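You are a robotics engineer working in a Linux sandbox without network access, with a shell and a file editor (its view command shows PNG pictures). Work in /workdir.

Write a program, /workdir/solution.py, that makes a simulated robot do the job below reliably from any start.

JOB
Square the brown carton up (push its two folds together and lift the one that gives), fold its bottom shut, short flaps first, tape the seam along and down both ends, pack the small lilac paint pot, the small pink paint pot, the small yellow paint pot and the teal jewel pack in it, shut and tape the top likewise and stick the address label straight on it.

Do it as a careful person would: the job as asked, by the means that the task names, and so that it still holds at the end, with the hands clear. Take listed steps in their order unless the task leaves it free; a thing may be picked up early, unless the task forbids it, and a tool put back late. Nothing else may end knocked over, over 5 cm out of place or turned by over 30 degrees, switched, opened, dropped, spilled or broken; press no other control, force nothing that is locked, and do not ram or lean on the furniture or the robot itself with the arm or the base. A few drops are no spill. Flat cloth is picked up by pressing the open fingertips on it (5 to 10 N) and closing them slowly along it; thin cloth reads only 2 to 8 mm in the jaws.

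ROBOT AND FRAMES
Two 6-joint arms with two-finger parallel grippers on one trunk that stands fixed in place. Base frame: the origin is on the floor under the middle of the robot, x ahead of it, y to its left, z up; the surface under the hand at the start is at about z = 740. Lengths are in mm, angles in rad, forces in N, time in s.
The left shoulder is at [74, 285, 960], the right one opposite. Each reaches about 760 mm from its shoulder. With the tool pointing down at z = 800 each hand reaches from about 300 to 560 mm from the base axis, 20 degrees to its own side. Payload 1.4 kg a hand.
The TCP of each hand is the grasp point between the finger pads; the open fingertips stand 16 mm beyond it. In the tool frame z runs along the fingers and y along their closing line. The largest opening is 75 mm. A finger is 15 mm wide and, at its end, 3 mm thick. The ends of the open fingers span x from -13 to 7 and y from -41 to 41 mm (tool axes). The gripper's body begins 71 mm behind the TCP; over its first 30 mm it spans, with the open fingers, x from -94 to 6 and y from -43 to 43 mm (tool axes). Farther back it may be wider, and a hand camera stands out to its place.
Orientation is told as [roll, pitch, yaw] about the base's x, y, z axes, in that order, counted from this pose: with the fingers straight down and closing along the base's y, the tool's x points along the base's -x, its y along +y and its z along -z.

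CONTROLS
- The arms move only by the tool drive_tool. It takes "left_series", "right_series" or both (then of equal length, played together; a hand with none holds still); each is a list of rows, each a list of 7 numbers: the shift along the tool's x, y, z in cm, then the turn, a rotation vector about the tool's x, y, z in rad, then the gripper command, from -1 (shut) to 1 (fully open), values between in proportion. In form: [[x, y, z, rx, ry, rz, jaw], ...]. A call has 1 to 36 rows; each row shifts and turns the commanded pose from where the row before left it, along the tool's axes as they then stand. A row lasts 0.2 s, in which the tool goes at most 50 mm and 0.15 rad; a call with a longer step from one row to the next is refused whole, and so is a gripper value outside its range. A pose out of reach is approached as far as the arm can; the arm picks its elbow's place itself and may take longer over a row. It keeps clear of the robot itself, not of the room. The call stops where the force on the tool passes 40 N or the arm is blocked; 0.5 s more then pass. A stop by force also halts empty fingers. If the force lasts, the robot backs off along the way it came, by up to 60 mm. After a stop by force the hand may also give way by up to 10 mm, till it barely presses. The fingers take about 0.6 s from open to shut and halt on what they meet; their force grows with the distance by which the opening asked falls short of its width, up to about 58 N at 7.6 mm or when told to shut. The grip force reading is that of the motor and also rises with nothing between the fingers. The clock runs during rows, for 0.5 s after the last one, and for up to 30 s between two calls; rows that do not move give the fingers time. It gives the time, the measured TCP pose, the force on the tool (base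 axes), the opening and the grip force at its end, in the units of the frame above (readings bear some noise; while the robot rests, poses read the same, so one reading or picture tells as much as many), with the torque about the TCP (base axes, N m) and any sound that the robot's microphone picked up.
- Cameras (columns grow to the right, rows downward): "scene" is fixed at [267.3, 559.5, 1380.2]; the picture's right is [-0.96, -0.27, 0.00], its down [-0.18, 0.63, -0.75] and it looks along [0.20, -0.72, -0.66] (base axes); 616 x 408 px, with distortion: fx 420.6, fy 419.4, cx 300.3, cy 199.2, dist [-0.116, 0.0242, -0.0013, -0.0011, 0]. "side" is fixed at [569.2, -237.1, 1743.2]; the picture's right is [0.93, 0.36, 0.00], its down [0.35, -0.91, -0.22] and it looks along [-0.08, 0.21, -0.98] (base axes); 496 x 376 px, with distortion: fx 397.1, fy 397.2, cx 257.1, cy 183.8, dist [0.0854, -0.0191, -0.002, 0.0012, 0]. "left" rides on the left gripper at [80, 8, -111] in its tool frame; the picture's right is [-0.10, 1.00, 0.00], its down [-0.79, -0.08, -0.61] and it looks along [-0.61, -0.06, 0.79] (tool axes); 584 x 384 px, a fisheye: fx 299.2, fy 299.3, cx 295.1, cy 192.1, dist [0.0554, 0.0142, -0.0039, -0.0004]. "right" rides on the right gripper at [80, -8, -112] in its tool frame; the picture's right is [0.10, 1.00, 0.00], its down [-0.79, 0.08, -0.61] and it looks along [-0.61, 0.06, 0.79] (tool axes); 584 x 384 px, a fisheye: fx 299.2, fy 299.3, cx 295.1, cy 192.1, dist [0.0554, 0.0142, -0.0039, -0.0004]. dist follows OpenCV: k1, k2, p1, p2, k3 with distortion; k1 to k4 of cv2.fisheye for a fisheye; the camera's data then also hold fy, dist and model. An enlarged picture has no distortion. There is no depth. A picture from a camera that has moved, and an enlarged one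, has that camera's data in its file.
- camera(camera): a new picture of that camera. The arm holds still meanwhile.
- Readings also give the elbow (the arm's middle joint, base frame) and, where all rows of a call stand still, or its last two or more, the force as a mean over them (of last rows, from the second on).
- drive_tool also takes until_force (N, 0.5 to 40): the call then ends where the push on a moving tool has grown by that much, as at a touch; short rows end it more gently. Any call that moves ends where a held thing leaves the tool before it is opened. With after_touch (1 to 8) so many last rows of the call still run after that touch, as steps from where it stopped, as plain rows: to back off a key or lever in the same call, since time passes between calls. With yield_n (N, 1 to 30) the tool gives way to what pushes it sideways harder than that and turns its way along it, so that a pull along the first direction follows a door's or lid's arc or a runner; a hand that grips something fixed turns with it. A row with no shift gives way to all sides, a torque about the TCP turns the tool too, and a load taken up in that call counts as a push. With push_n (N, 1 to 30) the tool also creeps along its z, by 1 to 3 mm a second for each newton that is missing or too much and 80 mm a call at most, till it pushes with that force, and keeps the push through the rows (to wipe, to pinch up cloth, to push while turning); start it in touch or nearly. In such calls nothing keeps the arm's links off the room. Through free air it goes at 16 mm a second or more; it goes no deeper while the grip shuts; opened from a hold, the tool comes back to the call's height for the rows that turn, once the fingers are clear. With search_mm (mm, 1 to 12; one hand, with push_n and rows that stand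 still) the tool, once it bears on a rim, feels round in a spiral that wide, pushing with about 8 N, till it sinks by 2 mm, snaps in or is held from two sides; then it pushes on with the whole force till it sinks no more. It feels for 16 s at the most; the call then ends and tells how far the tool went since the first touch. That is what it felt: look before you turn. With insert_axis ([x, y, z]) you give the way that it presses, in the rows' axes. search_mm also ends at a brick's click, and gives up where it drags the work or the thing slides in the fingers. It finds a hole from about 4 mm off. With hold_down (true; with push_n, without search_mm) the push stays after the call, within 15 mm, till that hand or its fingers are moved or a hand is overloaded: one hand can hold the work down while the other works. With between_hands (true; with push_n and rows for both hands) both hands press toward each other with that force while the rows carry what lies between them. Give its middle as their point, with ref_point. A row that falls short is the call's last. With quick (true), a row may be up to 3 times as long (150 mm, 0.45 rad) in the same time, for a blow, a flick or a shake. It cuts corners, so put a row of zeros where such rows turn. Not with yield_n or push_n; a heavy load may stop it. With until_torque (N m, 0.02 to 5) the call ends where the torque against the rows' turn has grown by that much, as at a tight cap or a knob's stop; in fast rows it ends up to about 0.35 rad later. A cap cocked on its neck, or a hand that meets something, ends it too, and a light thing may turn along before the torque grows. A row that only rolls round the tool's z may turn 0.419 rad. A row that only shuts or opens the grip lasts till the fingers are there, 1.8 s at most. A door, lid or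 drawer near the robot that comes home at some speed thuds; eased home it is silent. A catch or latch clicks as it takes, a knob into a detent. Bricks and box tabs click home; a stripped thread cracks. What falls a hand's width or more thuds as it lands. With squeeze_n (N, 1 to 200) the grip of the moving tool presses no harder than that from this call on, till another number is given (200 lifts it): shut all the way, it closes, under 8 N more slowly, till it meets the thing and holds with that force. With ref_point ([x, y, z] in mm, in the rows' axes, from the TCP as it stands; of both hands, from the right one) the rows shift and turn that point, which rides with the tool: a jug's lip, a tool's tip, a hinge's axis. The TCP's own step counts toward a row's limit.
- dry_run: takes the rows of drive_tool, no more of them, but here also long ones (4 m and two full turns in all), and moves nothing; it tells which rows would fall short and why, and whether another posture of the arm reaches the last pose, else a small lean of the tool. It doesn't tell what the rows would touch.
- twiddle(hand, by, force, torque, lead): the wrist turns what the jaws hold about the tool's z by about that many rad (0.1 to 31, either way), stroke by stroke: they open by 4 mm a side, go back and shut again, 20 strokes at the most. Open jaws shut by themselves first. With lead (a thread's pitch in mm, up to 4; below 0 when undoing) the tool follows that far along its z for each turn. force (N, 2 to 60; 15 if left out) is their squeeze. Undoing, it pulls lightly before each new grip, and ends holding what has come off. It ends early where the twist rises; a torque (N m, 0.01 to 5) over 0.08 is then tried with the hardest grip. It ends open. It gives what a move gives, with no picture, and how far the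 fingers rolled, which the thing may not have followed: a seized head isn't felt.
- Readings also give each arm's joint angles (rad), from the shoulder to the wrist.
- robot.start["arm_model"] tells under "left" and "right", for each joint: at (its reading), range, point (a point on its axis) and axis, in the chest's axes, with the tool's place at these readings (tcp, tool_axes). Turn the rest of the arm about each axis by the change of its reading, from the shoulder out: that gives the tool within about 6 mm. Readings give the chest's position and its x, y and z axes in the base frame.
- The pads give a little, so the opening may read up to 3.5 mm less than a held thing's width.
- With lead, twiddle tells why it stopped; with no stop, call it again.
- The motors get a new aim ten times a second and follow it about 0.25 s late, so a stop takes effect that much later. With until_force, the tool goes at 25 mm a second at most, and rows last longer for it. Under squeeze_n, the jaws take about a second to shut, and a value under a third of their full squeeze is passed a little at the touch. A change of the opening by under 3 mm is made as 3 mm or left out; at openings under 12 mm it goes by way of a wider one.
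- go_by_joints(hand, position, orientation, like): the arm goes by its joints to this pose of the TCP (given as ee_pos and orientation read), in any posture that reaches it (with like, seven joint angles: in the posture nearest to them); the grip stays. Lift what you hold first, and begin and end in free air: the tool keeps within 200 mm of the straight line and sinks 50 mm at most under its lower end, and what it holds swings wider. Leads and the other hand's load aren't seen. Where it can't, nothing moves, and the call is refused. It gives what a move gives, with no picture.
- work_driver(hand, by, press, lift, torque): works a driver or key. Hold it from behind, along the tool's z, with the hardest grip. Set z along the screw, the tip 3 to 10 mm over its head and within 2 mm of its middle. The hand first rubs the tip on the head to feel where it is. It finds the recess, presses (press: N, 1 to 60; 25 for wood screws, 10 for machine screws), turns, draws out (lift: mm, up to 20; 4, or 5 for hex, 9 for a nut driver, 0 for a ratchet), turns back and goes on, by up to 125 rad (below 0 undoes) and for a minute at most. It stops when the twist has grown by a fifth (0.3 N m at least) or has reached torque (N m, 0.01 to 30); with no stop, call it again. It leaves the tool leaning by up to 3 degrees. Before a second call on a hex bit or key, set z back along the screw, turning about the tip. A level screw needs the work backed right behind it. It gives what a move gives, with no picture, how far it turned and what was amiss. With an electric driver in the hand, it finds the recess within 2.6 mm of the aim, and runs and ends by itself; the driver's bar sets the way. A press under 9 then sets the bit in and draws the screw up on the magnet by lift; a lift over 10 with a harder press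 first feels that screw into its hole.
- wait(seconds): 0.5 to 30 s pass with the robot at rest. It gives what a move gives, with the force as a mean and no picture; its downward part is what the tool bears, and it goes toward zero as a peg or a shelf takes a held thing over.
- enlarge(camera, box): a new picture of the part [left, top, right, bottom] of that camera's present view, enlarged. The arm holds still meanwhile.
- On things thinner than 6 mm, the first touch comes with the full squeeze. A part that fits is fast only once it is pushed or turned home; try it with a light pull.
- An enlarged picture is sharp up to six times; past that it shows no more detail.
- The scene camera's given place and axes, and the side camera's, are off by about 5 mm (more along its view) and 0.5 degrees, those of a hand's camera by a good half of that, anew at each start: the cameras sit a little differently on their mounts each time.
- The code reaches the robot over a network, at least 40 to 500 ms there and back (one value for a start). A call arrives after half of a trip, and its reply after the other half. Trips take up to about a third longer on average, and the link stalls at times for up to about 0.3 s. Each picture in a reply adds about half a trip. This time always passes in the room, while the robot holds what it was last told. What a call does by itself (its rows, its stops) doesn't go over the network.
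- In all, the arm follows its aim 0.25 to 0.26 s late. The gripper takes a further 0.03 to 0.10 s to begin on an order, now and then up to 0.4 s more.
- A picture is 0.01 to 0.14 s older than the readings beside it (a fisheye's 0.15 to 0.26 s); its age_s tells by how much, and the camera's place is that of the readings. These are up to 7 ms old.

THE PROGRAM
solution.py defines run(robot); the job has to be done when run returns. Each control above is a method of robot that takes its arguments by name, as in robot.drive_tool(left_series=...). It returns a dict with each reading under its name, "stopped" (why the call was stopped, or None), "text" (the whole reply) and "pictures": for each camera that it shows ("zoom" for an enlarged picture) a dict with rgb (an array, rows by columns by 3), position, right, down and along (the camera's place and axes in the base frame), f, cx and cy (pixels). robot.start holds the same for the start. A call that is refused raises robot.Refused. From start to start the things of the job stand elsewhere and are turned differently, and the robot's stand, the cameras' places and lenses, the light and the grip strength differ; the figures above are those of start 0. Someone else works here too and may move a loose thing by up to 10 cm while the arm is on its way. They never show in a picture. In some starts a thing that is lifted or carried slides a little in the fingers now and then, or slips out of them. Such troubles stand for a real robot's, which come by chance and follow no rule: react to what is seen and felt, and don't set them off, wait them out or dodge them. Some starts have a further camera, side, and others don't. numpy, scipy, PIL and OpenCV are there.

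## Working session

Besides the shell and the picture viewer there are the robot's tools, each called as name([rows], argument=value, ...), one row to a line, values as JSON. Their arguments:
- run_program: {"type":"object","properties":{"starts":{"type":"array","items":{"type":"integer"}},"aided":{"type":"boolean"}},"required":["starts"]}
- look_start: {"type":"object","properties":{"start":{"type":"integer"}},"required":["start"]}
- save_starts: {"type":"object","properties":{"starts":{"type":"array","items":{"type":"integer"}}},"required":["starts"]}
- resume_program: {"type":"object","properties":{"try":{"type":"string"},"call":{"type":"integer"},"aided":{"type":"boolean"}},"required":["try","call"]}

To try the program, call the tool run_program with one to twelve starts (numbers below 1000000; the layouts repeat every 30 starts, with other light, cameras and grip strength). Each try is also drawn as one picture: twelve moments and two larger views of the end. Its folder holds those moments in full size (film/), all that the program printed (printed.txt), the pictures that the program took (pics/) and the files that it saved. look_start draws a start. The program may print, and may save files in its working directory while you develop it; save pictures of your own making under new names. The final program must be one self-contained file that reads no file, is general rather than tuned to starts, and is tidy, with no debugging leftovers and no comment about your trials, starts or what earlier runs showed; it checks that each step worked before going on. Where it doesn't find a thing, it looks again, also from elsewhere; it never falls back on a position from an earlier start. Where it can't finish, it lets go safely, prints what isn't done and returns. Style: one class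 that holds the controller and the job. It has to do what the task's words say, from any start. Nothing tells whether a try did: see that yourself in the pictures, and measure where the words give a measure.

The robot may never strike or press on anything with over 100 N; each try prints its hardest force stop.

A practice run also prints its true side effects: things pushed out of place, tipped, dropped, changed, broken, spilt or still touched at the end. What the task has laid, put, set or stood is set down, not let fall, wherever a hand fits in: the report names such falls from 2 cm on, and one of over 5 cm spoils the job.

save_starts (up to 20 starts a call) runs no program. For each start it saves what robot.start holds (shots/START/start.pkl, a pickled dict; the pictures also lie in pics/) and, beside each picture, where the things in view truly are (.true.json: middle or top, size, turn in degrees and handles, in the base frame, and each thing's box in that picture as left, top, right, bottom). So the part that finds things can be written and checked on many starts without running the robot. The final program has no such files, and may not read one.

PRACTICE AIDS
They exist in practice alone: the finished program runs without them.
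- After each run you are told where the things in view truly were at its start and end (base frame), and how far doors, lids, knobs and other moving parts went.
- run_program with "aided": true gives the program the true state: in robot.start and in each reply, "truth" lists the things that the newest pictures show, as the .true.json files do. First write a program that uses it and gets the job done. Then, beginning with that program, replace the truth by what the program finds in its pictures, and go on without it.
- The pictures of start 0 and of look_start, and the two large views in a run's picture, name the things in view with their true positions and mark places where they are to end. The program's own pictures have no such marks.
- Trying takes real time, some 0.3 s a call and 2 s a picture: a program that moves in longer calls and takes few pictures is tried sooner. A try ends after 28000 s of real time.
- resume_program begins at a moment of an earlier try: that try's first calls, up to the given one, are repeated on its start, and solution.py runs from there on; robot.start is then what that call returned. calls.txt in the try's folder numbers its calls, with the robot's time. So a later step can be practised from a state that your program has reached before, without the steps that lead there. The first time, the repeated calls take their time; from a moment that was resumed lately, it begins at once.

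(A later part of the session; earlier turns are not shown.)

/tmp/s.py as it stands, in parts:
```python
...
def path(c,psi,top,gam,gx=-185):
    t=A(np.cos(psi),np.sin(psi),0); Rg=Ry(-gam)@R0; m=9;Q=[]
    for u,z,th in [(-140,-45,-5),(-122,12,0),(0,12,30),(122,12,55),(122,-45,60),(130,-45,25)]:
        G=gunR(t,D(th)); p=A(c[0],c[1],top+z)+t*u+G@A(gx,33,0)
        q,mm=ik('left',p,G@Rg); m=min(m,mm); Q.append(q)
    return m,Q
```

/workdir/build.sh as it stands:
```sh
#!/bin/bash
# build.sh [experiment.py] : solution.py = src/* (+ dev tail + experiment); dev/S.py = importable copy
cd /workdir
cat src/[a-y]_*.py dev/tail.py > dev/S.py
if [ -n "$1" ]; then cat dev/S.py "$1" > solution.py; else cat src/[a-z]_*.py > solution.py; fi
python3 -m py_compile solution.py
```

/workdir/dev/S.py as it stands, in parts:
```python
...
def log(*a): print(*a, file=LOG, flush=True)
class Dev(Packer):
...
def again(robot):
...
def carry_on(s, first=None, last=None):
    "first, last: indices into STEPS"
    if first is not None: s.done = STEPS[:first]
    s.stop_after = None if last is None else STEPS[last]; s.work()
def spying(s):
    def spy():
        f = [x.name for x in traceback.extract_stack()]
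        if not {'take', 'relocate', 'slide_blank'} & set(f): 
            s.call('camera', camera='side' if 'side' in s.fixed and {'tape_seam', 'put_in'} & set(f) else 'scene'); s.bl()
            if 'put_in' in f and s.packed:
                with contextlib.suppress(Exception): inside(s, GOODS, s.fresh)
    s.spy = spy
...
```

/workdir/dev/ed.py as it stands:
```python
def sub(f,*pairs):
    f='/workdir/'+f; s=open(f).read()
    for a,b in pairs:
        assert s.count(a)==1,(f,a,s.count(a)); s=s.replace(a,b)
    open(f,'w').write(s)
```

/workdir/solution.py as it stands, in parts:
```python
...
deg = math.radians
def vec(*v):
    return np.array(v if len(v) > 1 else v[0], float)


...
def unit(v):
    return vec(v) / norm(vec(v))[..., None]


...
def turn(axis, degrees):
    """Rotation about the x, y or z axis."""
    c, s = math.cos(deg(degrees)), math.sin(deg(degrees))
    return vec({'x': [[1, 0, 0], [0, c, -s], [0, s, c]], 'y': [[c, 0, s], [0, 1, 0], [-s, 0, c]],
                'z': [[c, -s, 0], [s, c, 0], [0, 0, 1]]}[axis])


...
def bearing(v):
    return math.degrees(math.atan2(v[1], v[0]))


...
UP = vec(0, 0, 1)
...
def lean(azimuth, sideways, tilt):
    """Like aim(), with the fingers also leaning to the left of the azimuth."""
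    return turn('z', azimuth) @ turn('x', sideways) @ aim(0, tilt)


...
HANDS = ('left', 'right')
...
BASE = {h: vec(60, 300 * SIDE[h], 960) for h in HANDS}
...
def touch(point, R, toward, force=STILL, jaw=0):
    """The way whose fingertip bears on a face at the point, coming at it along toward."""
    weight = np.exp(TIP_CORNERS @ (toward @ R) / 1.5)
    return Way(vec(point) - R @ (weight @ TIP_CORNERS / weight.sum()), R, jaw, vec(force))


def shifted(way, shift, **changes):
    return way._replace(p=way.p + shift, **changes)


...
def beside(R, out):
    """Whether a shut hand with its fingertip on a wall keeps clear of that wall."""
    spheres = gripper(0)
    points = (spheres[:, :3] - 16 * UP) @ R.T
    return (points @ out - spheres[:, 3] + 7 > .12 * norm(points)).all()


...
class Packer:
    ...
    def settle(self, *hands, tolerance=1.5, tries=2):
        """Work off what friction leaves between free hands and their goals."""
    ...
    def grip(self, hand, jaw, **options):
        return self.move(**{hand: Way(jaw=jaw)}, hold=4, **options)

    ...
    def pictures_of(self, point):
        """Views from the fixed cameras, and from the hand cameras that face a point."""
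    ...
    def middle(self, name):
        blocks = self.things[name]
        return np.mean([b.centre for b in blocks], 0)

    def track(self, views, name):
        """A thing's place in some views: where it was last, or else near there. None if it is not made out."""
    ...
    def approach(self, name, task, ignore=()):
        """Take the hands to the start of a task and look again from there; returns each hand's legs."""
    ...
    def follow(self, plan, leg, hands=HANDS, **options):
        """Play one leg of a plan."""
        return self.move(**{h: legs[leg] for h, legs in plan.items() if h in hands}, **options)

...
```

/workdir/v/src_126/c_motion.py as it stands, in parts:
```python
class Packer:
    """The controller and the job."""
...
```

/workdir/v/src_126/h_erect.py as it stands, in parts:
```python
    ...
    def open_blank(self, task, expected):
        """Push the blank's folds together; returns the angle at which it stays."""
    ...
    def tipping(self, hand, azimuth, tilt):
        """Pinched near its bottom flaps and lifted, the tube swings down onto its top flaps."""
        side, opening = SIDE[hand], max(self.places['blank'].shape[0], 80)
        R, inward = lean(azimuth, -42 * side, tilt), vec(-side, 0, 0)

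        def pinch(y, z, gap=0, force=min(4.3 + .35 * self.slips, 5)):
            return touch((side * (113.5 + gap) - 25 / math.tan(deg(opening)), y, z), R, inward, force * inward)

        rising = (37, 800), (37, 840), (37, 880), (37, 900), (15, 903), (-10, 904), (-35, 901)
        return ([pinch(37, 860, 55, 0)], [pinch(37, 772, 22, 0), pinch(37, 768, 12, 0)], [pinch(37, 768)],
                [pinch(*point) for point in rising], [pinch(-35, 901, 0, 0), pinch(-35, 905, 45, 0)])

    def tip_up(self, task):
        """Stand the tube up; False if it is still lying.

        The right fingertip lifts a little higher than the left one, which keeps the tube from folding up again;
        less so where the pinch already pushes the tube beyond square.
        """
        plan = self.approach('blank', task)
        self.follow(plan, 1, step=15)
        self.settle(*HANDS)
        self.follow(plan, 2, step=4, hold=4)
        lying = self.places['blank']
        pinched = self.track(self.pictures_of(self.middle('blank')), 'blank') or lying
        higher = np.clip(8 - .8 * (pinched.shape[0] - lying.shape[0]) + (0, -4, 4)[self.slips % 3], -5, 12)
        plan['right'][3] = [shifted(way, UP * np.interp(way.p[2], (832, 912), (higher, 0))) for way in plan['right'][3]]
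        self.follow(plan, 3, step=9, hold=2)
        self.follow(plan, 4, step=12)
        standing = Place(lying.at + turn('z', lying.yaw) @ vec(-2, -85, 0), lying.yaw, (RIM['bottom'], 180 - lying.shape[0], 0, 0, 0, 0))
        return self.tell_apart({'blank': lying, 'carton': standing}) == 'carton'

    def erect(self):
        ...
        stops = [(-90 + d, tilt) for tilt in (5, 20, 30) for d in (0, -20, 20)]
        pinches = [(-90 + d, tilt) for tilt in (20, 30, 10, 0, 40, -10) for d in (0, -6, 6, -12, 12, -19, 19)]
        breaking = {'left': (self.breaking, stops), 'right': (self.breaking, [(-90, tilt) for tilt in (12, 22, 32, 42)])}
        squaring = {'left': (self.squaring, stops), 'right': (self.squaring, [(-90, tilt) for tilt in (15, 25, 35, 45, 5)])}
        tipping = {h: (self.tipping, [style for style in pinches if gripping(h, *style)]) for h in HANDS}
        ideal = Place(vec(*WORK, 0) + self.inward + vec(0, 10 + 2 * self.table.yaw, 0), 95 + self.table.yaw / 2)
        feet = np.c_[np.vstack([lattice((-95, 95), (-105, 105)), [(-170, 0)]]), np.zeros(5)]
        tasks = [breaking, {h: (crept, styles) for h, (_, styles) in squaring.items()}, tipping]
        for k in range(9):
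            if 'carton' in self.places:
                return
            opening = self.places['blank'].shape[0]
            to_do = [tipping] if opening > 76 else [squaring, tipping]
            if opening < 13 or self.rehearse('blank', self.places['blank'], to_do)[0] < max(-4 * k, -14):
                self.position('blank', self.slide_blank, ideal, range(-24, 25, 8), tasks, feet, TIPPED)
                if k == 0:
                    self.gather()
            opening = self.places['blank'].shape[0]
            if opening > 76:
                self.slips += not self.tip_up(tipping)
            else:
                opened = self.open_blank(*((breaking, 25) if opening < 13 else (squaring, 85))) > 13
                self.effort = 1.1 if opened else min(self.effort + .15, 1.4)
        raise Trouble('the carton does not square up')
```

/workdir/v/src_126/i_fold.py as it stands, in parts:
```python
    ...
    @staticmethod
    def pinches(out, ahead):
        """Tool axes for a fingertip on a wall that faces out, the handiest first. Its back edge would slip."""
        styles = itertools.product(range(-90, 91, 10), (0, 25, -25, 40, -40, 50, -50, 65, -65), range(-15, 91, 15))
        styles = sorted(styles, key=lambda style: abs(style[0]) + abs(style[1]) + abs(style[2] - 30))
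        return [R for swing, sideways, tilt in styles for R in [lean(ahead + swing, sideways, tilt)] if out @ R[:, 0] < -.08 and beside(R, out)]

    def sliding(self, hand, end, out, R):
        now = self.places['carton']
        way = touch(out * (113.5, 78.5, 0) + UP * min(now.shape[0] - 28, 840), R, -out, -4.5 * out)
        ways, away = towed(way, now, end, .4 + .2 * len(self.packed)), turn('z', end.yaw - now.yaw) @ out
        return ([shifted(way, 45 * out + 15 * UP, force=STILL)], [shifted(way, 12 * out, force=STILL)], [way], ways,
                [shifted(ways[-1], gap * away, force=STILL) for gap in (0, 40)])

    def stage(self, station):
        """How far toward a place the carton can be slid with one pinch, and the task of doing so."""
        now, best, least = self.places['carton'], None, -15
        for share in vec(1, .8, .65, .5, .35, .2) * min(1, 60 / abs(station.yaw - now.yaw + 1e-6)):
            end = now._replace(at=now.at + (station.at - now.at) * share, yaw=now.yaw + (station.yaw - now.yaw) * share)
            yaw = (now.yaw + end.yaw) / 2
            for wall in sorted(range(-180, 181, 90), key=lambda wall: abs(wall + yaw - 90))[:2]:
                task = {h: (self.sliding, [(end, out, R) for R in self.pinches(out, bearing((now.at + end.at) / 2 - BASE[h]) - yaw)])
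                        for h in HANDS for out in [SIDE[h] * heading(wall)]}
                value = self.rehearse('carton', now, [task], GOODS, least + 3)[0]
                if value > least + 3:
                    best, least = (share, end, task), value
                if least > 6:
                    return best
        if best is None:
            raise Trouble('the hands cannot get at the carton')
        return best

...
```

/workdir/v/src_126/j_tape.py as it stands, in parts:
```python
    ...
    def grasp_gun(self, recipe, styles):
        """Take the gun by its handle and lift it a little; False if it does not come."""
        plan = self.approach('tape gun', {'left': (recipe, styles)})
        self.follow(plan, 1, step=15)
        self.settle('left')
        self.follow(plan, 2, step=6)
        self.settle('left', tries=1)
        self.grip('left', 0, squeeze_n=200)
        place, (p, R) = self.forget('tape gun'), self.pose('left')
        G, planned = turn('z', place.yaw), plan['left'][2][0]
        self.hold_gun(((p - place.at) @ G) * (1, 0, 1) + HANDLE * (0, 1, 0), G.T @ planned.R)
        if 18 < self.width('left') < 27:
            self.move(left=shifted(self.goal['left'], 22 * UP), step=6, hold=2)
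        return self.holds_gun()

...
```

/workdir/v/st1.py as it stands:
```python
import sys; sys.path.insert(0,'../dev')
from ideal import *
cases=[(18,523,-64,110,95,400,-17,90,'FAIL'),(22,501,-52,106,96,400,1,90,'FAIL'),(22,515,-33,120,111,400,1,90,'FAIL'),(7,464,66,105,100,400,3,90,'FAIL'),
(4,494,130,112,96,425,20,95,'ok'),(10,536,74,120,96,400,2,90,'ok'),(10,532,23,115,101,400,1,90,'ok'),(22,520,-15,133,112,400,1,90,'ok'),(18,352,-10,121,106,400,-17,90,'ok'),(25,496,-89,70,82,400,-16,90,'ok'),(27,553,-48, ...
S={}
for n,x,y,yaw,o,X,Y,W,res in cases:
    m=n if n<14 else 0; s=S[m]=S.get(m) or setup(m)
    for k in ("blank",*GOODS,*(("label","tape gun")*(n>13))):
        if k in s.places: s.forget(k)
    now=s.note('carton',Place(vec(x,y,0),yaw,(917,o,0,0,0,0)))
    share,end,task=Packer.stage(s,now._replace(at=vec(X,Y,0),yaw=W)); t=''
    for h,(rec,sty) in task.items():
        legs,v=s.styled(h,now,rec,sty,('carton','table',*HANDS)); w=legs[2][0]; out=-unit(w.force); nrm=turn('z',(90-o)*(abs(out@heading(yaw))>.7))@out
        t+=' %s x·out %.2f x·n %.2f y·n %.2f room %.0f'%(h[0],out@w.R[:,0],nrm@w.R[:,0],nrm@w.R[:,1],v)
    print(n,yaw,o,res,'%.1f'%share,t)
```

```bash
cd /workdir; cat > /tmp/e.py <<'E'
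import sys; sys.path.insert(0,'dev')
from ed import sub
sub('src/h_erect.py',
('''        rising = (37, 800), (37, 840), (37, 880), (37, 900), (15, 903), (-10, 904), (-35, 901)
        return ([pinch(37, 860, 55, 0)],''','''        rising = (37, 800), (37, 840), (37, 880), (37, 900), (15, 903), (-10, 904), (-35, 901)
        overhang = max(-side * 120 / math.tan(deg(opening)), 0)
        return ([pinch(37, 860, 55 + overhang, 0)],'''),
('''        The right fingertip lifts a little higher than the left one, which keeps the tube from folding up again;
        less so where the pinch already pushes the tube beyond square.
        """
        plan = self.approach('blank', task)
        self.follow(plan, 1, step=15)
        self.settle(*HANDS)
        self.follow(plan, 2, step=4, hold=4)
        lying = self.places['blank']
        pinched = self.track(self.pictures_of(self.middle('blank')), 'blank') or lying
        higher = np.clip(8 - .8 * (pinched.shape[0] - lying.shape[0]) + (0, -4, 4)[self.slips % 3], -5, 12)
''','''        Where the right fingertip is the lower one, the pinch folds the tube up again. So the fingertips are set anew
        till they hold it just beyond square, and the right one lifts a little higher.
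        """
        plan = self.approach('blank', task)
        lying = self.places['blank']
        for last in (False, False, False, True):
            self.follow(plan, 1, step=15)
            self.settle(*HANDS)
            self.follow(plan, 2, step=4, hold=4)
            lack = 94 - (self.track(self.pictures_of(self.middle('blank')), 'blank') or lying).shape[0]
            if last or -4.5 < lack < 2.5:
                break
            self.follow(plan, 1, step=8)
            for h, share in zip(HANDS, (-.3, .7)):
                plan[h] = [[shifted(way, share * np.clip(1.5 * lack, -8, 12) * UP) for way in leg] for leg in plan[h]]
        higher = np.clip(7 + .8 * lack + (0, -4, 4)[self.slips % 3], -5, 12)
'''),
('''        for k in range(9):
            if 'carton' in self.places:
                return
            opening = self.places['blank'].shape[0]
            to_do = [tipping] if opening > 76 else [squaring, tipping]
''','''        enough = 85
        for k in range(12):
            if 'carton' in self.places:
                return
            opening = self.places['blank'].shape[0]
            to_do = [tipping] if opening > enough else [squaring, tipping]
'''),
('''            if opening > 76:
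                self.slips += not self.tip_up(tipping)
            else:
                opened = self.open_blank(*((breaking, 25) if opening < 13 else (squaring, 85))) > 13
''','''            if opening > enough:
                self.slips, enough = self.slips + (not self.tip_up(tipping)), 85
            else:
                enough -= 4 * (opening >= 13)
                opened = self.open_blank(*((breaking, 25) if opening < 13 else (squaring, 85))) > 13
'''))
sub('src/i_fold.py',
('''    def pinches(out, ahead):
        """Tool axes for a fingertip on a wall that faces out, the handiest first. Its back edge would slip."""
''','''    def pinches(out, ahead, askew=0):
        """Tool axes for a fingertip on a wall that faces out, or is that far askew, the handiest first. Its back edge would slip."""
        normals = vec(out, turn('z', askew) @ out)
'''),
('''        return [R for swing, sideways, tilt in styles for R in [lean(ahead + swing, sideways, tilt)] if out @ R[:, 0] < -.08 and beside(R, out)]
''','''        axes = (lean(ahead + swing, sideways, tilt) for swing, sideways, tilt in styles)
        return [R for R in axes if (normals @ R[:, 0]).max() < -.08 and beside(R, out)]
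'''),
('''        now = self.places['carton']
        way = touch(out * (113.5, 78.5, 0) + UP * min(now.shape[0] - 28, 840), R, -out, -4.5 * out)
''','''        """Where the open tube has begun to fold up, the fingertips bear toward the ends of its longer diagonal."""
        now = self.places['carton']
        point = out * (113.5, 78.5, 0) + out[[1, 0, 2]] * (2, .7, 0) * np.clip(now.shape[1] - 91, 0, 15)
        way = touch(point + UP * min(now.shape[0] - 28, 840), R, -out, -4.5 * unit(point))
'''),
('''                task = {h: (self.sliding, [(end, out, R) for R in self.pinches(out, bearing((now.at + end.at) / 2 - BASE[h]) - yaw)])
''','''                middle, askew = (now.at + end.at) / 2, np.clip(1.6 * (90 - now.shape[1]), -20, 10) * (wall % 180 == 0)
                task = {h: (self.sliding, [(end, out, R) for R in self.pinches(out, bearing(middle - BASE[h]) - yaw, askew)])
'''))
sub('src/j_tape.py',('''        self.follow(plan, 2, step=6)
        self.settle('left', tries=1)
        self.grip('left', 0, squeeze_n=200)''','''        self.follow(plan, 2, step=6)
        if self.reply['left_ft_force'][2] < 15:
            self.settle('left', tries=1)
        self.grip('left', 0, squeeze_n=200)'''))
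E
python3 /tmp/e.py; ./build.sh; cp v/final_121.py solution.py; cd v; export OMP_NUM_THREADS=1; python3 st1.py 2>&1 | tail -15; grep -h "saw carton" ../runs/126_start15[0-589]/log.txt | sed 's/.*\[ *\([0-9]*\)\. *\([0-9]*\)\..*m0.*/\1 \2/' | sort | uniq -c | awk '{printf "%s:%s x%s; ", $2,$3,$1}'
```

```text
18 110 95 FAIL 1.0  l x·out -0.08 x·n -0.15 y·n 0.61 room 53 r x·out -0.30 x·n -0.22 y·n -0.76 room 23
22 106 96 FAIL 1.0  l x·out -0.07 x·n -0.12 y·n 0.66 room 21 r x·out -0.25 x·n -0.17 y·n -0.71 room 54
22 120 111 FAIL 1.0  l x·out -0.03 x·n -0.35 y·n 0.77 room 58 r x·out -0.41 x·n -0.15 y·n -0.62 room 35
7 105 100 FAIL 1.0  l x·out -0.07 x·n -0.23 y·n 0.76 room 55 r x·out -0.45 x·n -0.30 y·n -0.77 room 58
4 112 96 ok 1.0  l x·out -0.09 x·n -0.19 y·n 0.76 room 62 r x·out -0.35 x·n -0.26 y·n -0.76 room 55
10 120 96 ok 1.0  l x·out -0.07 x·n -0.14 y·n 0.83 room 32 r x·out -0.32 x·n -0.25 y·n -0.67 room 22
10 115 101 ok 1.0  l x·out -0.05 x·n -0.17 y·n 0.85 room 30 r x·out -0.44 x·n -0.29 y·n -0.75 room 45
22 133 112 ok 0.7  l x·out 0.00 x·n -0.34 y·n 0.77 room 54 r x·out -0.29 x·n -0.13 y·n -0.67 room 34
18 121 106 ok 1.0  l x·out -0.07 x·n -0.34 y·n 0.75 room 17 r x·out -0.44 x·n -0.22 y·n -0.73 room 46
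25 70 82 ok 1.0  l x·out -0.29 x·n -0.16 y·n 0.75 room 58 r x·out -0.13 x·n -0.25 y·n -0.76 room 55
27 77 81 ok 1.0  l x·out -0.23 x·n -0.11 y·n 0.59 room 42 r x·out -0.15 x·n -0.29 y·n -0.77 room 55
12 102 81 ok 1.0  l x·out -0.25 x·n -0.14 y·n 0.61 room 31 r x·out -0.11 x·n -0.21 y·n -0.87 room 45
18 103 89 ok 1.0  l x·out -0.10 x·n -0.09 y·n 0.80 room 35 r x·out -0.11 x·n -0.12 y·n -0.82 room 33
843:85 x2; 843:86 x7; 843:87 x37; 843:88 x109; 843:89 x70; 843:90 x15; 843:91 x3; 917:82 x2; 917:87 x5; 917:88 x5; 917:89 x2; 917:90 x4; 917:91 x7; 917:92 x41; 917:93 x38; 917:94 x5; 917:95 x4; 917:96 x3; 917:97 x2; 917:98 x1; 
```

```bash
cd /workdir; cat > x/e4.py <<'E'
class Over(BaseException): pass
def capped(s, control, f=Dev.call, **k):
    if s.reply['t'] > 800: raise Over
    return f(s, control, **k)
Dev.call = capped
def _track(s, views, name):
    p = Packer.track(s, views, name)
    if sys._getframe(1).f_code.co_name == 'tip_up': log('    pinched', p and '%.1f m%.2f' % (p.shape[0], p.match))
    return p
Dev.track = _track
def _shorts(s, f=Dev.fold_shorts):
    f(s); raise Over
Dev.fold_shorts = _shorts
def run(robot):
    s = Dev(robot); spying(s); s.verbose = False
    try: carry_on(s)
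    except Over: print('stopped at', s.reply['t'])
E
./build.sh x/e4.py
```

```text
(no output)
```

run_program(starts=[154,156,157,130,131,108,112,100,27,135], aided=true)

```text
start 154: the program ran to its end; ended at 450 s after 232 calls; force stops 0; side effects: none; picture: runs/127_start154/film.png
truly, at the start (base frame, mm): brown carton middle [438.0, 133.0, 742.0], turned -25.0 degrees; small lilac paint pot middle [756.0, -102.0, 759.0], turned -118.0 degrees; brown carton inside top [419.0, 93.0, 818.0], turned -25.0 degrees; small pink paint pot middle [520.0, -124.0, 759.0], turned -40.0 degrees; small yellow paint pot middle [607.0, -240.0, 759.0], turned 138.0 degrees; teal jewel pack middle [704.0, -155.0, 753.0], turned 127.0 degrees; address label middle [768.0, 24.0, 815.0], turned -61.0 degrees; brown carton left bottom flap middle [370.0, 71.0, 748.0], turned to 0.0 degrees (shut 90.0, open 0.0); brown carton front bottom flap middle [400.0, 53.0, 742.0], turned to 0.0 degrees (shut 90.0, open 0.0); brown carton left wall middle [406.0, 148.0, 748.0], turned to 2.0 degrees (shut 90.0, open 0.0); brown carton left top flap middle [442.0, 225.0, 748.0], turned to 0.0 degrees (shut 90.0, open 0.0); brown carton front top flap middle [476.0, 213.0, 742.0], turned to 0.0 degrees (shut 90.0, open 0.0); brown carton back bottom flap middle [535.0, -11.0, 751.0], turned to 0.0 degrees (shut 90.0, open 0.0); brown carton back wall middle [573.0, 69.0, 751.0], turned to 178.0 degrees (shut 90.0, open 0.0); red tape gun middle [272.0, 377.0, 769.0], turned 57.0 degrees; brown carton right bottom flap middle [569.0, -23.0, 744.0], turned to -0.0 degrees (shut 90.0, open 0.0)
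truly, at the end (base frame, mm): brown carton middle [354.0, 54.0, 866.0], turned -91.0 degrees; small lilac paint pot middle [756.0, -102.0, 759.0], turned -118.0 degrees; brown carton inside top [431.0, 52.0, 911.0], turned -91.0 degrees; small pink paint pot middle [603.0, -178.0, 759.0], turned -49.0 degrees; small yellow paint pot middle [607.0, -240.0, 759.0], turned 138.0 degrees; teal jewel pack middle [704.0, -155.0, 753.0], turned 127.0 degrees; address label middle [768.0, 24.0, 815.0], turned -61.0 degrees; brown carton right bottom flap middle [431.0, -25.0, 908.0], turned to 97.6 degrees (shut 90.0, open 0.0); brown carton left bottom flap middle [430.0, 123.0, 908.0], turned to 97.3 degrees (shut 90.0, open 0.0); brown carton right wall middle [429.0, -63.0, 866.0], turned to 87.4 degrees (shut 90.0, open 0.0); brown carton left wall middle [433.0, 161.0, 866.0], turned to 87.4 degrees (shut 90.0, open 0.0); brown carton front bottom flap middle [354.0, 54.0, 955.0], turned to 0.0 degrees (shut 90.0, open 0.0); brown carton back bottom flap middle [507.0, 44.0, 955.0], turned to 0.0 degrees (shut 90.0, open 0.0); brown carton back wall middle [507.0, 44.0, 866.0], turned to 92.6 degrees (shut 90.0, open 0.0); brown carton right top flap middle [428.0, -63.0, 782.0], turned to -0.0 degrees (shut 90.0, open 0.0); brown carton left top flap middle [433.0, 161.0, 782.0], turned to -0.0 degrees (shut 90.0, open 0.0)
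truly, parts that move: brown carton left bottom flap turns from 90 (shut) to 0 (open) degrees: 0 at the start, 0 to 164.1 on the way, 97.3 at the end; brown carton front bottom flap turns from 90 (shut) to 0 (open) degrees: 0 at the start, 0 to 0.1 on the way, 0 at the end; brown carton left wall turns from 90 (shut) to 0 (open) degrees: 2 at the start, 2 to 135 on the way, 87.4 at the end; brown carton left top flap turns from 90 (shut) to 0 (open) degrees: 0 at the start, 0 to 0 on the way, -0 at the end; brown carton front top flap turns from 90 (shut) to 0 (open) degrees: 0 at the start, 0 to 2.3 on the way, 2.3 at the end; brown carton back bottom flap turns from 90 (shut) to 0 (open) degrees: 0 at the start, 0 to 0.4 on the way, 0 at the end; brown carton back wall turns from 90 (shut) to 0 (open) degrees: 178 at the start, 45 to 178 on the way, 92.6 at the end; brown carton right bottom flap turns from 90 (shut) to 0 (open) degrees: -0 at the start, -0 to 166.9 on the way, 97.6 at the end
stopped at 447.8

start 156: the program ran to its end; ended at 358 s after 203 calls; force stops 0; side effects: none; picture: runs/127_start156/film.png
truly, at the start (base frame, mm): brown carton middle [415.0, 189.0, 742.0], turned -31.0 degrees; small lilac paint pot middle [619.0, -125.0, 759.0], turned 147.0 degrees; brown carton inside top [392.0, 151.0, 818.0], turned -31.0 degrees; small pink paint pot middle [710.0, -63.0, 759.0], turned 49.0 degrees; small yellow paint pot middle [661.0, -215.0, 759.0], turned -105.0 degrees; teal jewel pack middle [533.0, -152.0, 753.0], turned 50.0 degrees; address label middle [735.0, 49.0, 815.0], turned -63.0 degrees; brown carton left bottom flap middle [341.0, 134.0, 748.0], turned to 0.0 degrees (shut 90.0, open 0.0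); brown carton front bottom flap middle [370.0, 113.0, 742.0], turned to 0.0 degrees (shut 90.0, open 0.0); brown carton left wall middle [385.0, 207.0, 748.0], turned to 2.0 degrees (shut 90.0, open 0.0); brown carton left top flap middle [428.0, 280.0, 748.0], turned to 0.0 degrees (shut 90.0, open 0.0); brown carton back bottom flap middle [498.0, 36.0, 751.0], turned to 0.0 degrees (shut 90.0, open 0.0); brown carton front top flap middle [461.0, 265.0, 742.0], turned to 0.0 degrees (shut 90.0, open 0.0); brown carton back wall middle [544.0, 112.0, 751.0], turned to 178.0 degrees (shut 90.0, open 0.0); brown carton right bottom flap middle [531.0, 21.0, 744.0], turned to -0.0 degrees (shut 90.0, open 0.0); red tape gun middle [274.0, 373.0, 769.0], turned 53.0 degrees
truly, at the end (base frame, mm): brown carton middle [331.0, 40.0, 866.0], turned -83.0 degrees; small lilac paint pot middle [619.0, -125.0, 759.0], turned 147.0 degrees; brown carton inside top [408.0, 49.0, 911.0], turned -83.0 degrees; small pink paint pot middle [710.0, -63.0, 759.0], turned 49.0 degrees; small yellow paint pot middle [661.0, -215.0, 759.0], turned -105.0 degrees; teal jewel pack middle [566.0, -215.0, 753.0], turned 9.0 degrees; address label middle [735.0, 49.0, 815.0], turned -63.0 degrees; brown carton left bottom flap middle [399.0, 122.0, 912.0], turned to 91.4 degrees (shut 90.0, open 0.0); brown carton right bottom flap middle [417.0, -25.0, 911.0], turned to 93.7 degrees (shut 90.0, open 0.0); brown carton right wall middle [421.0, -63.0, 866.0], turned to 89.3 degrees (shut 90.0, open 0.0); brown carton left wall middle [395.0, 159.0, 866.0], turned to 89.3 degrees (shut 90.0, open 0.0); brown carton front bottom flap middle [331.0, 40.0, 955.0], turned to 0.1 degrees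 (shut 90.0, open 0.0); brown carton back bottom flap middle [484.0, 57.0, 955.0], turned to 0.0 degrees (shut 90.0, open 0.0); brown carton back wall middle [484.0, 57.0, 866.0], turned to 90.7 degrees (shut 90.0, open 0.0); brown carton right top flap middle [421.0, -63.0, 782.0], turned to -0.0 degrees (shut 90.0, open 0.0); brown carton left top flap middle [395.0, 159.0, 782.0], turned to -0.0 degrees (shut 90.0, open 0.0)
truly, parts that move: brown carton left bottom flap turns from 90 (shut) to 0 (open) degrees: 0 at the start, 0 to 162.8 on the way, 91.4 at the end; brown carton front bottom flap turns from 90 (shut) to 0 (open) degrees: 0 at the start, 0 to 0.1 on the way, 0.1 at the end; brown carton left wall turns from 90 (shut) to 0 (open) degrees: 2 at the start, 2 to 135 on the way, 89.3 at the end; brown carton left top flap turns from 90 (shut) to 0 (open) degrees: 0 at the start, 0 to 0 on the way, -0 at the end; brown carton back bottom flap turns from 90 (shut) to 0 (open) degrees: 0 at the start, 0 to 0 on the way, 0 at the end; brown carton front top flap turns from 90 (shut) to 0 (open) degrees: 0 at the start, 0 to 2.3 on the way, 2.3 at the end; brown carton back wall turns from 90 (shut) to 0 (open) degrees: 178 at the start, 45 to 178 on the way, 90.7 at the end; brown carton right bottom flap turns from 90 (shut) to 0 (open) degrees: -0 at the start, -0 to 166.1 on the way, 93.7 at the end
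stopped at 357.6

start 157: the program ran to its end; ended at 419 s after 203 calls; force stops 1, the hardest at 40 N; side effects: none; picture: runs/127_start157/film.png
truly, at the start (base frame, mm): brown carton middle [493.0, 55.0, 742.0], turned -90.0 degrees; small lilac paint pot middle [398.0, -348.0, 759.0], turned 105.0 degrees; brown carton inside top [448.0, 55.0, 818.0], turned -90.0 degrees; small pink paint pot middle [651.0, -298.0, 759.0], turned -106.0 degrees; small yellow paint pot middle [520.0, -483.0, 759.0], turned -19.0 degrees; teal jewel pack middle [346.0, -465.0, 753.0], turned 157.0 degrees; address label middle [510.0, -283.0, 815.0], turned -84.0 degrees; brown carton front bottom flap middle [404.0, 55.0, 742.0], turned to 0.0 degrees (shut 90.0, open 0.0); brown carton left bottom flap middle [408.0, 90.0, 748.0], turned to 0.0 degrees (shut 90.0, open 0.0); brown carton back bottom flap middle [404.0, -95.0, 751.0], turned to 0.0 degrees (shut 90.0, open 0.0); brown carton left wall middle [493.0, 90.0, 748.0], turned to 2.0 degrees (shut 90.0, open 0.0); brown carton back wall middle [493.0, -95.0, 751.0], turned to 178.0 degrees (shut 90.0, open 0.0); label feeder middle [536.0, -281.0, 777.0], turned -84.0 degrees; brown carton left top flap middle [578.0, 90.0, 748.0], turned to 0.0 degrees (shut 90.0, open 0.0); brown carton front top flap middle [582.0, 55.0, 742.0], turned to 0.0 degrees (shut 90.0, open 0.0); brown carton back top flap middle [582.0, -95.0, 751.0], turned to 0.0 degrees (shut 90.0, open 0.0)
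truly, at the end (base frame, mm): brown carton middle [341.0, 0.0, 866.0], turned -92.0 degrees; small lilac paint pot middle [398.0, -348.0, 759.0], turned 105.0 degrees; brown carton inside top [417.0, -3.0, 911.0], turned -92.0 degrees; small pink paint pot middle [651.0, -298.0, 759.0], turned -106.0 degrees; small yellow paint pot middle [520.0, -483.0, 759.0], turned -19.0 degrees; teal jewel pack middle [346.0, -465.0, 753.0], turned 157.0 degrees; address label middle [510.0, -283.0, 815.0], turned -84.0 degrees; brown carton right bottom flap middle [416.0, -81.0, 907.0], turned to 98.8 degrees (shut 90.0, open 0.0); brown carton left bottom flap middle [419.0, 67.0, 907.0], turned to 98.6 degrees (shut 90.0, open 0.0); brown carton left wall middle [422.0, 105.0, 866.0], turned to 87.4 degrees (shut 90.0, open 0.0); brown carton right wall middle [413.0, -118.0, 866.0], turned to 87.4 degrees (shut 90.0, open 0.0); brown carton front bottom flap middle [340.0, 0.0, 955.0], turned to -1.1 degrees (shut 90.0, open 0.0); brown carton back bottom flap middle [495.0, -13.0, 955.0], turned to -1.5 degrees (shut 90.0, open 0.0); brown carton back wall middle [494.0, -13.0, 866.0], turned to 92.6 degrees (shut 90.0, open 0.0); brown carton left top flap middle [422.0, 104.0, 782.0], turned to 1.3 degrees (shut 90.0, open 0.0); brown carton right top flap middle [412.0, -118.0, 782.0], turned to 0.0 degrees (shut 90.0, open 0.0)
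truly, parts that move: brown carton front bottom flap turns from 90 (shut) to 0 (open) degrees: 0 at the start, -1.1 to 0 on the way, -1.1 at the end; brown carton left bottom flap turns from 90 (shut) to 0 (open) degrees: 0 at the start, 0 to 165.3 on the way, 98.6 at the end; brown carton back bottom flap turns from 90 (shut) to 0 (open) degrees: 0 at the start, -1.5 to 0.3 on the way, -1.5 at the end; brown carton left wall turns from 90 (shut) to 0 (open) degrees: 2 at the start, 2 to 135 on the way, 87.4 at the end; brown carton back wall turns from 90 (shut) to 0 (open) degrees: 178 at the start, 45 to 178 on the way, 92.6 at the end; brown carton left top flap turns from 90 (shut) to 0 (open) degrees: 0 at the start, 0 to 1.4 on the way, 1.3 at the end; brown carton front top flap turns from 90 (shut) to 0 (open) degrees: 0 at the start, -0.1 to 2.4 on the way, 2.4 at the end; brown carton back top flap turns from 90 (shut) to 0 (open) degrees: 0 at the start, -0.3 to 0.3 on the way, 0 at the end
stopped at 417.4

start 130: the program ran to its end; ended at 492 s after 276 calls; force stops 0; side effects: none; picture: runs/127_start130/film.png
truly, at the start (base frame, mm): brown carton middle [524.0, 26.0, 742.0], turned -82.0 degrees; small lilac paint pot middle [468.0, -292.0, 759.0], turned 54.0 degrees; brown carton inside top [480.0, 20.0, 818.0], turned -82.0 degrees; small pink paint pot middle [399.0, -383.0, 759.0], turned -94.0 degrees; small yellow paint pot middle [388.0, -279.0, 759.0], turned -143.0 degrees; teal jewel pack middle [579.0, -412.0, 753.0], turned -94.0 degrees; address label middle [664.0, -290.0, 815.0], turned -89.0 degrees; brown carton left bottom flap middle [435.0, 50.0, 748.0], turned to 0.0 degrees (shut 90.0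, open 0.0); brown carton front bottom flap middle [436.0, 14.0, 742.0], turned to 0.0 degrees (shut 90.0, open 0.0); brown carton back bottom flap middle [456.0, -134.0, 751.0], turned to 0.0 degrees (shut 90.0, open 0.0); brown carton left wall middle [519.0, 61.0, 748.0], turned to 2.0 degrees (shut 90.0, open 0.0); brown carton back wall middle [544.0, -122.0, 751.0], turned to 178.0 degrees (shut 90.0, open 0.0); brown carton left top flap middle [603.0, 73.0, 748.0], turned to 0.0 degrees (shut 90.0, open 0.0); brown carton front top flap middle [612.0, 38.0, 742.0], turned to 0.0 degrees (shut 90.0, open 0.0); red tape gun middle [537.0, 264.0, 769.0], turned 10.0 degrees; brown carton back top flap middle [632.0, -110.0, 751.0], turned to 0.0 degrees (shut 90.0, open 0.0)
truly, at the end (base frame, mm): brown carton middle [334.0, 0.0, 866.0], turned -92.0 degrees; small lilac paint pot middle [468.0, -292.0, 759.0], turned 54.0 degrees; brown carton inside top [410.0, -2.0, 911.0], turned -92.0 degrees; small pink paint pot middle [399.0, -383.0, 759.0], turned -94.0 degrees; small yellow paint pot middle [388.0, -279.0, 759.0], turned -143.0 degrees; teal jewel pack middle [579.0, -412.0, 753.0], turned -94.0 degrees; address label middle [664.0, -290.0, 815.0], turned -89.0 degrees; brown carton right bottom flap middle [408.0, -76.0, 913.0], turned to 91.0 degrees (shut 90.0, open 0.0); brown carton left bottom flap middle [413.0, 71.0, 910.0], turned to 94.1 degrees (shut 90.0, open 0.0); brown carton right wall middle [407.0, -114.0, 866.0], turned to 89.8 degrees (shut 90.0, open 0.0); brown carton left wall middle [414.0, 109.0, 866.0], turned to 89.8 degrees (shut 90.0, open 0.0); brown carton front bottom flap middle [335.0, 0.0, 955.0], turned to 1.2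 degrees (shut 90.0, open 0.0); brown carton back bottom flap middle [487.0, -5.0, 955.0], turned to 0.3 degrees (shut 90.0, open 0.0); brown carton back wall middle [487.0, -5.0, 866.0], turned to 90.2 degrees (shut 90.0, open 0.0); brown carton right top flap middle [407.0, -114.0, 782.0], turned to 0.0 degrees (shut 90.0, open 0.0); brown carton left top flap middle [414.0, 108.0, 782.0], turned to 1.3 degrees (shut 90.0, open 0.0)
truly, parts that move: brown carton left bottom flap turns from 90 (shut) to 0 (open) degrees: 0 at the start, 0 to 165.3 on the way, 94.1 at the end; brown carton front bottom flap turns from 90 (shut) to 0 (open) degrees: 0 at the start, 0 to 1.3 on the way, 1.2 at the end; brown carton back bottom flap turns from 90 (shut) to 0 (open) degrees: 0 at the start, 0 to 0.3 on the way, 0.3 at the end; brown carton left wall turns from 90 (shut) to 0 (open) degrees: 2 at the start, 2 to 135 on the way, 89.8 at the end; brown carton back wall turns from 90 (shut) to 0 (open) degrees: 178 at the start, 45 to 178 on the way, 90.2 at the end; brown carton left top flap turns from 90 (shut) to 0 (open) degrees: 0 at the start, 0 to 1.3 on the way, 1.3 at the end; brown carton front top flap turns from 90 (shut) to 0 (open) degrees: 0 at the start, 0 to 2.4 on the way, 2.2 at the end; brown carton back top flap turns from 90 (shut) to 0 (open) degrees: 0 at the start, 0 to 0.5 on the way, 0.1 at the end
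stopped at 491.0

start 131: the program ran to its end; ended at 421 s after 222 calls; force stops 0; side effects: none; picture: runs/127_start131/film.png
truly, at the start (base frame, mm): brown carton middle [382.0, 15.0, 742.0], turned -53.0 degrees; small lilac paint pot middle [276.0, -183.0, 759.0], turned -1.0 degrees; brown carton inside top [346.0, -12.0, 818.0], turned -53.0 degrees; small pink paint pot middle [287.0, -400.0, 759.0], turned -91.0 degrees; small yellow paint pot middle [436.0, -459.0, 759.0], turned -169.0 degrees; teal jewel pack middle [400.0, -367.0, 753.0], turned -2.0 degrees; address label middle [539.0, -335.0, 815.0], turned -99.0 degrees; brown carton left bottom flap middle [293.0, -8.0, 748.0], turned to 0.0 degrees (shut 90.0, open 0.0); brown carton front bottom flap middle [311.0, -39.0, 742.0], turned to 0.0 degrees (shut 90.0, open 0.0); brown carton left wall middle [361.0, 43.0, 748.0], turned to 2.0 degrees (shut 90.0, open 0.0); brown carton back bottom flap middle [401.0, -158.0, 751.0], turned to 0.0 degrees (shut 90.0, open 0.0); brown carton left top flap middle [429.0, 94.0, 748.0], turned to 0.0 degrees (shut 90.0, open 0.0); brown carton front top flap middle [453.0, 68.0, 742.0], turned to 0.0 degrees (shut 90.0, open 0.0); brown carton back wall middle [472.0, -105.0, 751.0], turned to 178.0 degrees (shut 90.0, open 0.0); brown carton back top flap middle [543.0, -52.0, 751.0], turned to 0.0 degrees (shut 90.0, open 0.0); label feeder middle [565.0, -339.0, 777.0], turned -99.0 degrees
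truly, at the end (base frame, mm): brown carton middle [326.0, -3.0, 866.0], turned -89.0 degrees; small lilac paint pot middle [348.0, -459.0, 759.0], turned -60.0 degrees; brown carton inside top [403.0, -2.0, 911.0], turned -89.0 degrees; small pink paint pot middle [287.0, -400.0, 759.0], turned -91.0 degrees; small yellow paint pot middle [436.0, -459.0, 759.0], turned -169.0 degrees; teal jewel pack middle [400.0, -367.0, 753.0], turned -2.0 degrees; address label middle [539.0, -335.0, 815.0], turned -99.0 degrees; brown carton right bottom flap middle [406.0, -78.0, 913.0], turned to 90.8 degrees (shut 90.0, open 0.0); brown carton left bottom flap middle [400.0, 69.0, 910.0], turned to 94.6 degrees (shut 90.0, open 0.0); brown carton right wall middle [405.0, -116.0, 866.0], turned to 87.9 degrees (shut 90.0, open 0.0); brown carton left wall middle [401.0, 108.0, 866.0], turned to 87.9 degrees (shut 90.0, open 0.0); brown carton front bottom flap middle [326.0, -3.0, 955.0], turned to -0.3 degrees (shut 90.0, open 0.0); brown carton back bottom flap middle [481.0, -5.0, 955.0], turned to -1.3 degrees (shut 90.0, open 0.0); brown carton back wall middle [480.0, -5.0, 866.0], turned to 92.1 degrees (shut 90.0, open 0.0); brown carton right top flap middle [405.0, -116.0, 782.0], turned to -0.0 degrees (shut 90.0, open 0.0); brown carton left top flap middle [400.0, 107.0, 782.0], turned to 1.3 degrees (shut 90.0, open 0.0)
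truly, parts that move: brown carton left bottom flap turns from 90 (shut) to 0 (open) degrees: 0 at the start, 0 to 165.4 on the way, 94.6 at the end; brown carton front bottom flap turns from 90 (shut) to 0 (open) degrees: 0 at the start, -0.3 to 0.2 on the way, -0.3 at the end; brown carton left wall turns from 90 (shut) to 0 (open) degrees: 2 at the start, 2 to 135 on the way, 87.9 at the end; brown carton back bottom flap turns from 90 (shut) to 0 (open) degrees: 0 at the start, -1.3 to 0 on the way, -1.3 at the end; brown carton left top flap turns from 90 (shut) to 0 (open) degrees: 0 at the start, 0 to 8.5 on the way, 1.3 at the end; brown carton front top flap turns from 90 (shut) to 0 (open) degrees: 0 at the start, 0 to 1.4 on the way, 0.2 at the end; brown carton back wall turns from 90 (shut) to 0 (open) degrees: 178 at the start, 45 to 178 on the way, 92.1 at the end; brown carton back top flap turns from 90 (shut) to 0 (open) degrees: 0 at the start, -0.8 to 0.1 on the way, 0 at the end
stopped at 419.5

start 108: the program ran to its end; ended at 599 s after 314 calls; force stops 0; side effects: none; picture: runs/127_start108/film.png
truly, at the start (base frame, mm): brown carton middle [509.0, -22.0, 742.0], turned -100.0 degrees; small lilac paint pot middle [370.0, -329.0, 759.0], turned 95.0 degrees; brown carton inside top [465.0, -14.0, 818.0], turned -100.0 degrees; small pink paint pot middle [297.0, -229.0, 759.0], turned -137.0 degrees; small yellow paint pot middle [472.0, -331.0, 759.0], turned 10.0 degrees; teal jewel pack middle [389.0, -432.0, 753.0], turned 148.0 degrees; address label middle [496.0, -452.0, 815.0], turned -97.0 degrees; brown carton front bottom flap middle [421.0, -7.0, 742.0], turned to 0.0 degrees (shut 90.0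, open 0.0); brown carton left bottom flap middle [431.0, 27.0, 748.0], turned to 0.0 degrees (shut 90.0, open 0.0); brown carton back bottom flap middle [396.0, -155.0, 751.0], turned to 0.0 degrees (shut 90.0, open 0.0); brown carton left wall middle [515.0, 13.0, 748.0], turned to 2.0 degrees (shut 90.0, open 0.0); brown carton back wall middle [483.0, -170.0, 751.0], turned to 178.0 degrees (shut 90.0, open 0.0); label feeder middle [522.0, -455.0, 777.0], turned -97.0 degrees; brown carton left top flap middle [599.0, -2.0, 748.0], turned to 0.0 degrees (shut 90.0, open 0.0); brown carton front top flap middle [596.0, -37.0, 742.0], turned to 0.0 degrees (shut 90.0, open 0.0); red tape gun middle [481.0, 215.0, 769.0], turned 8.0 degrees
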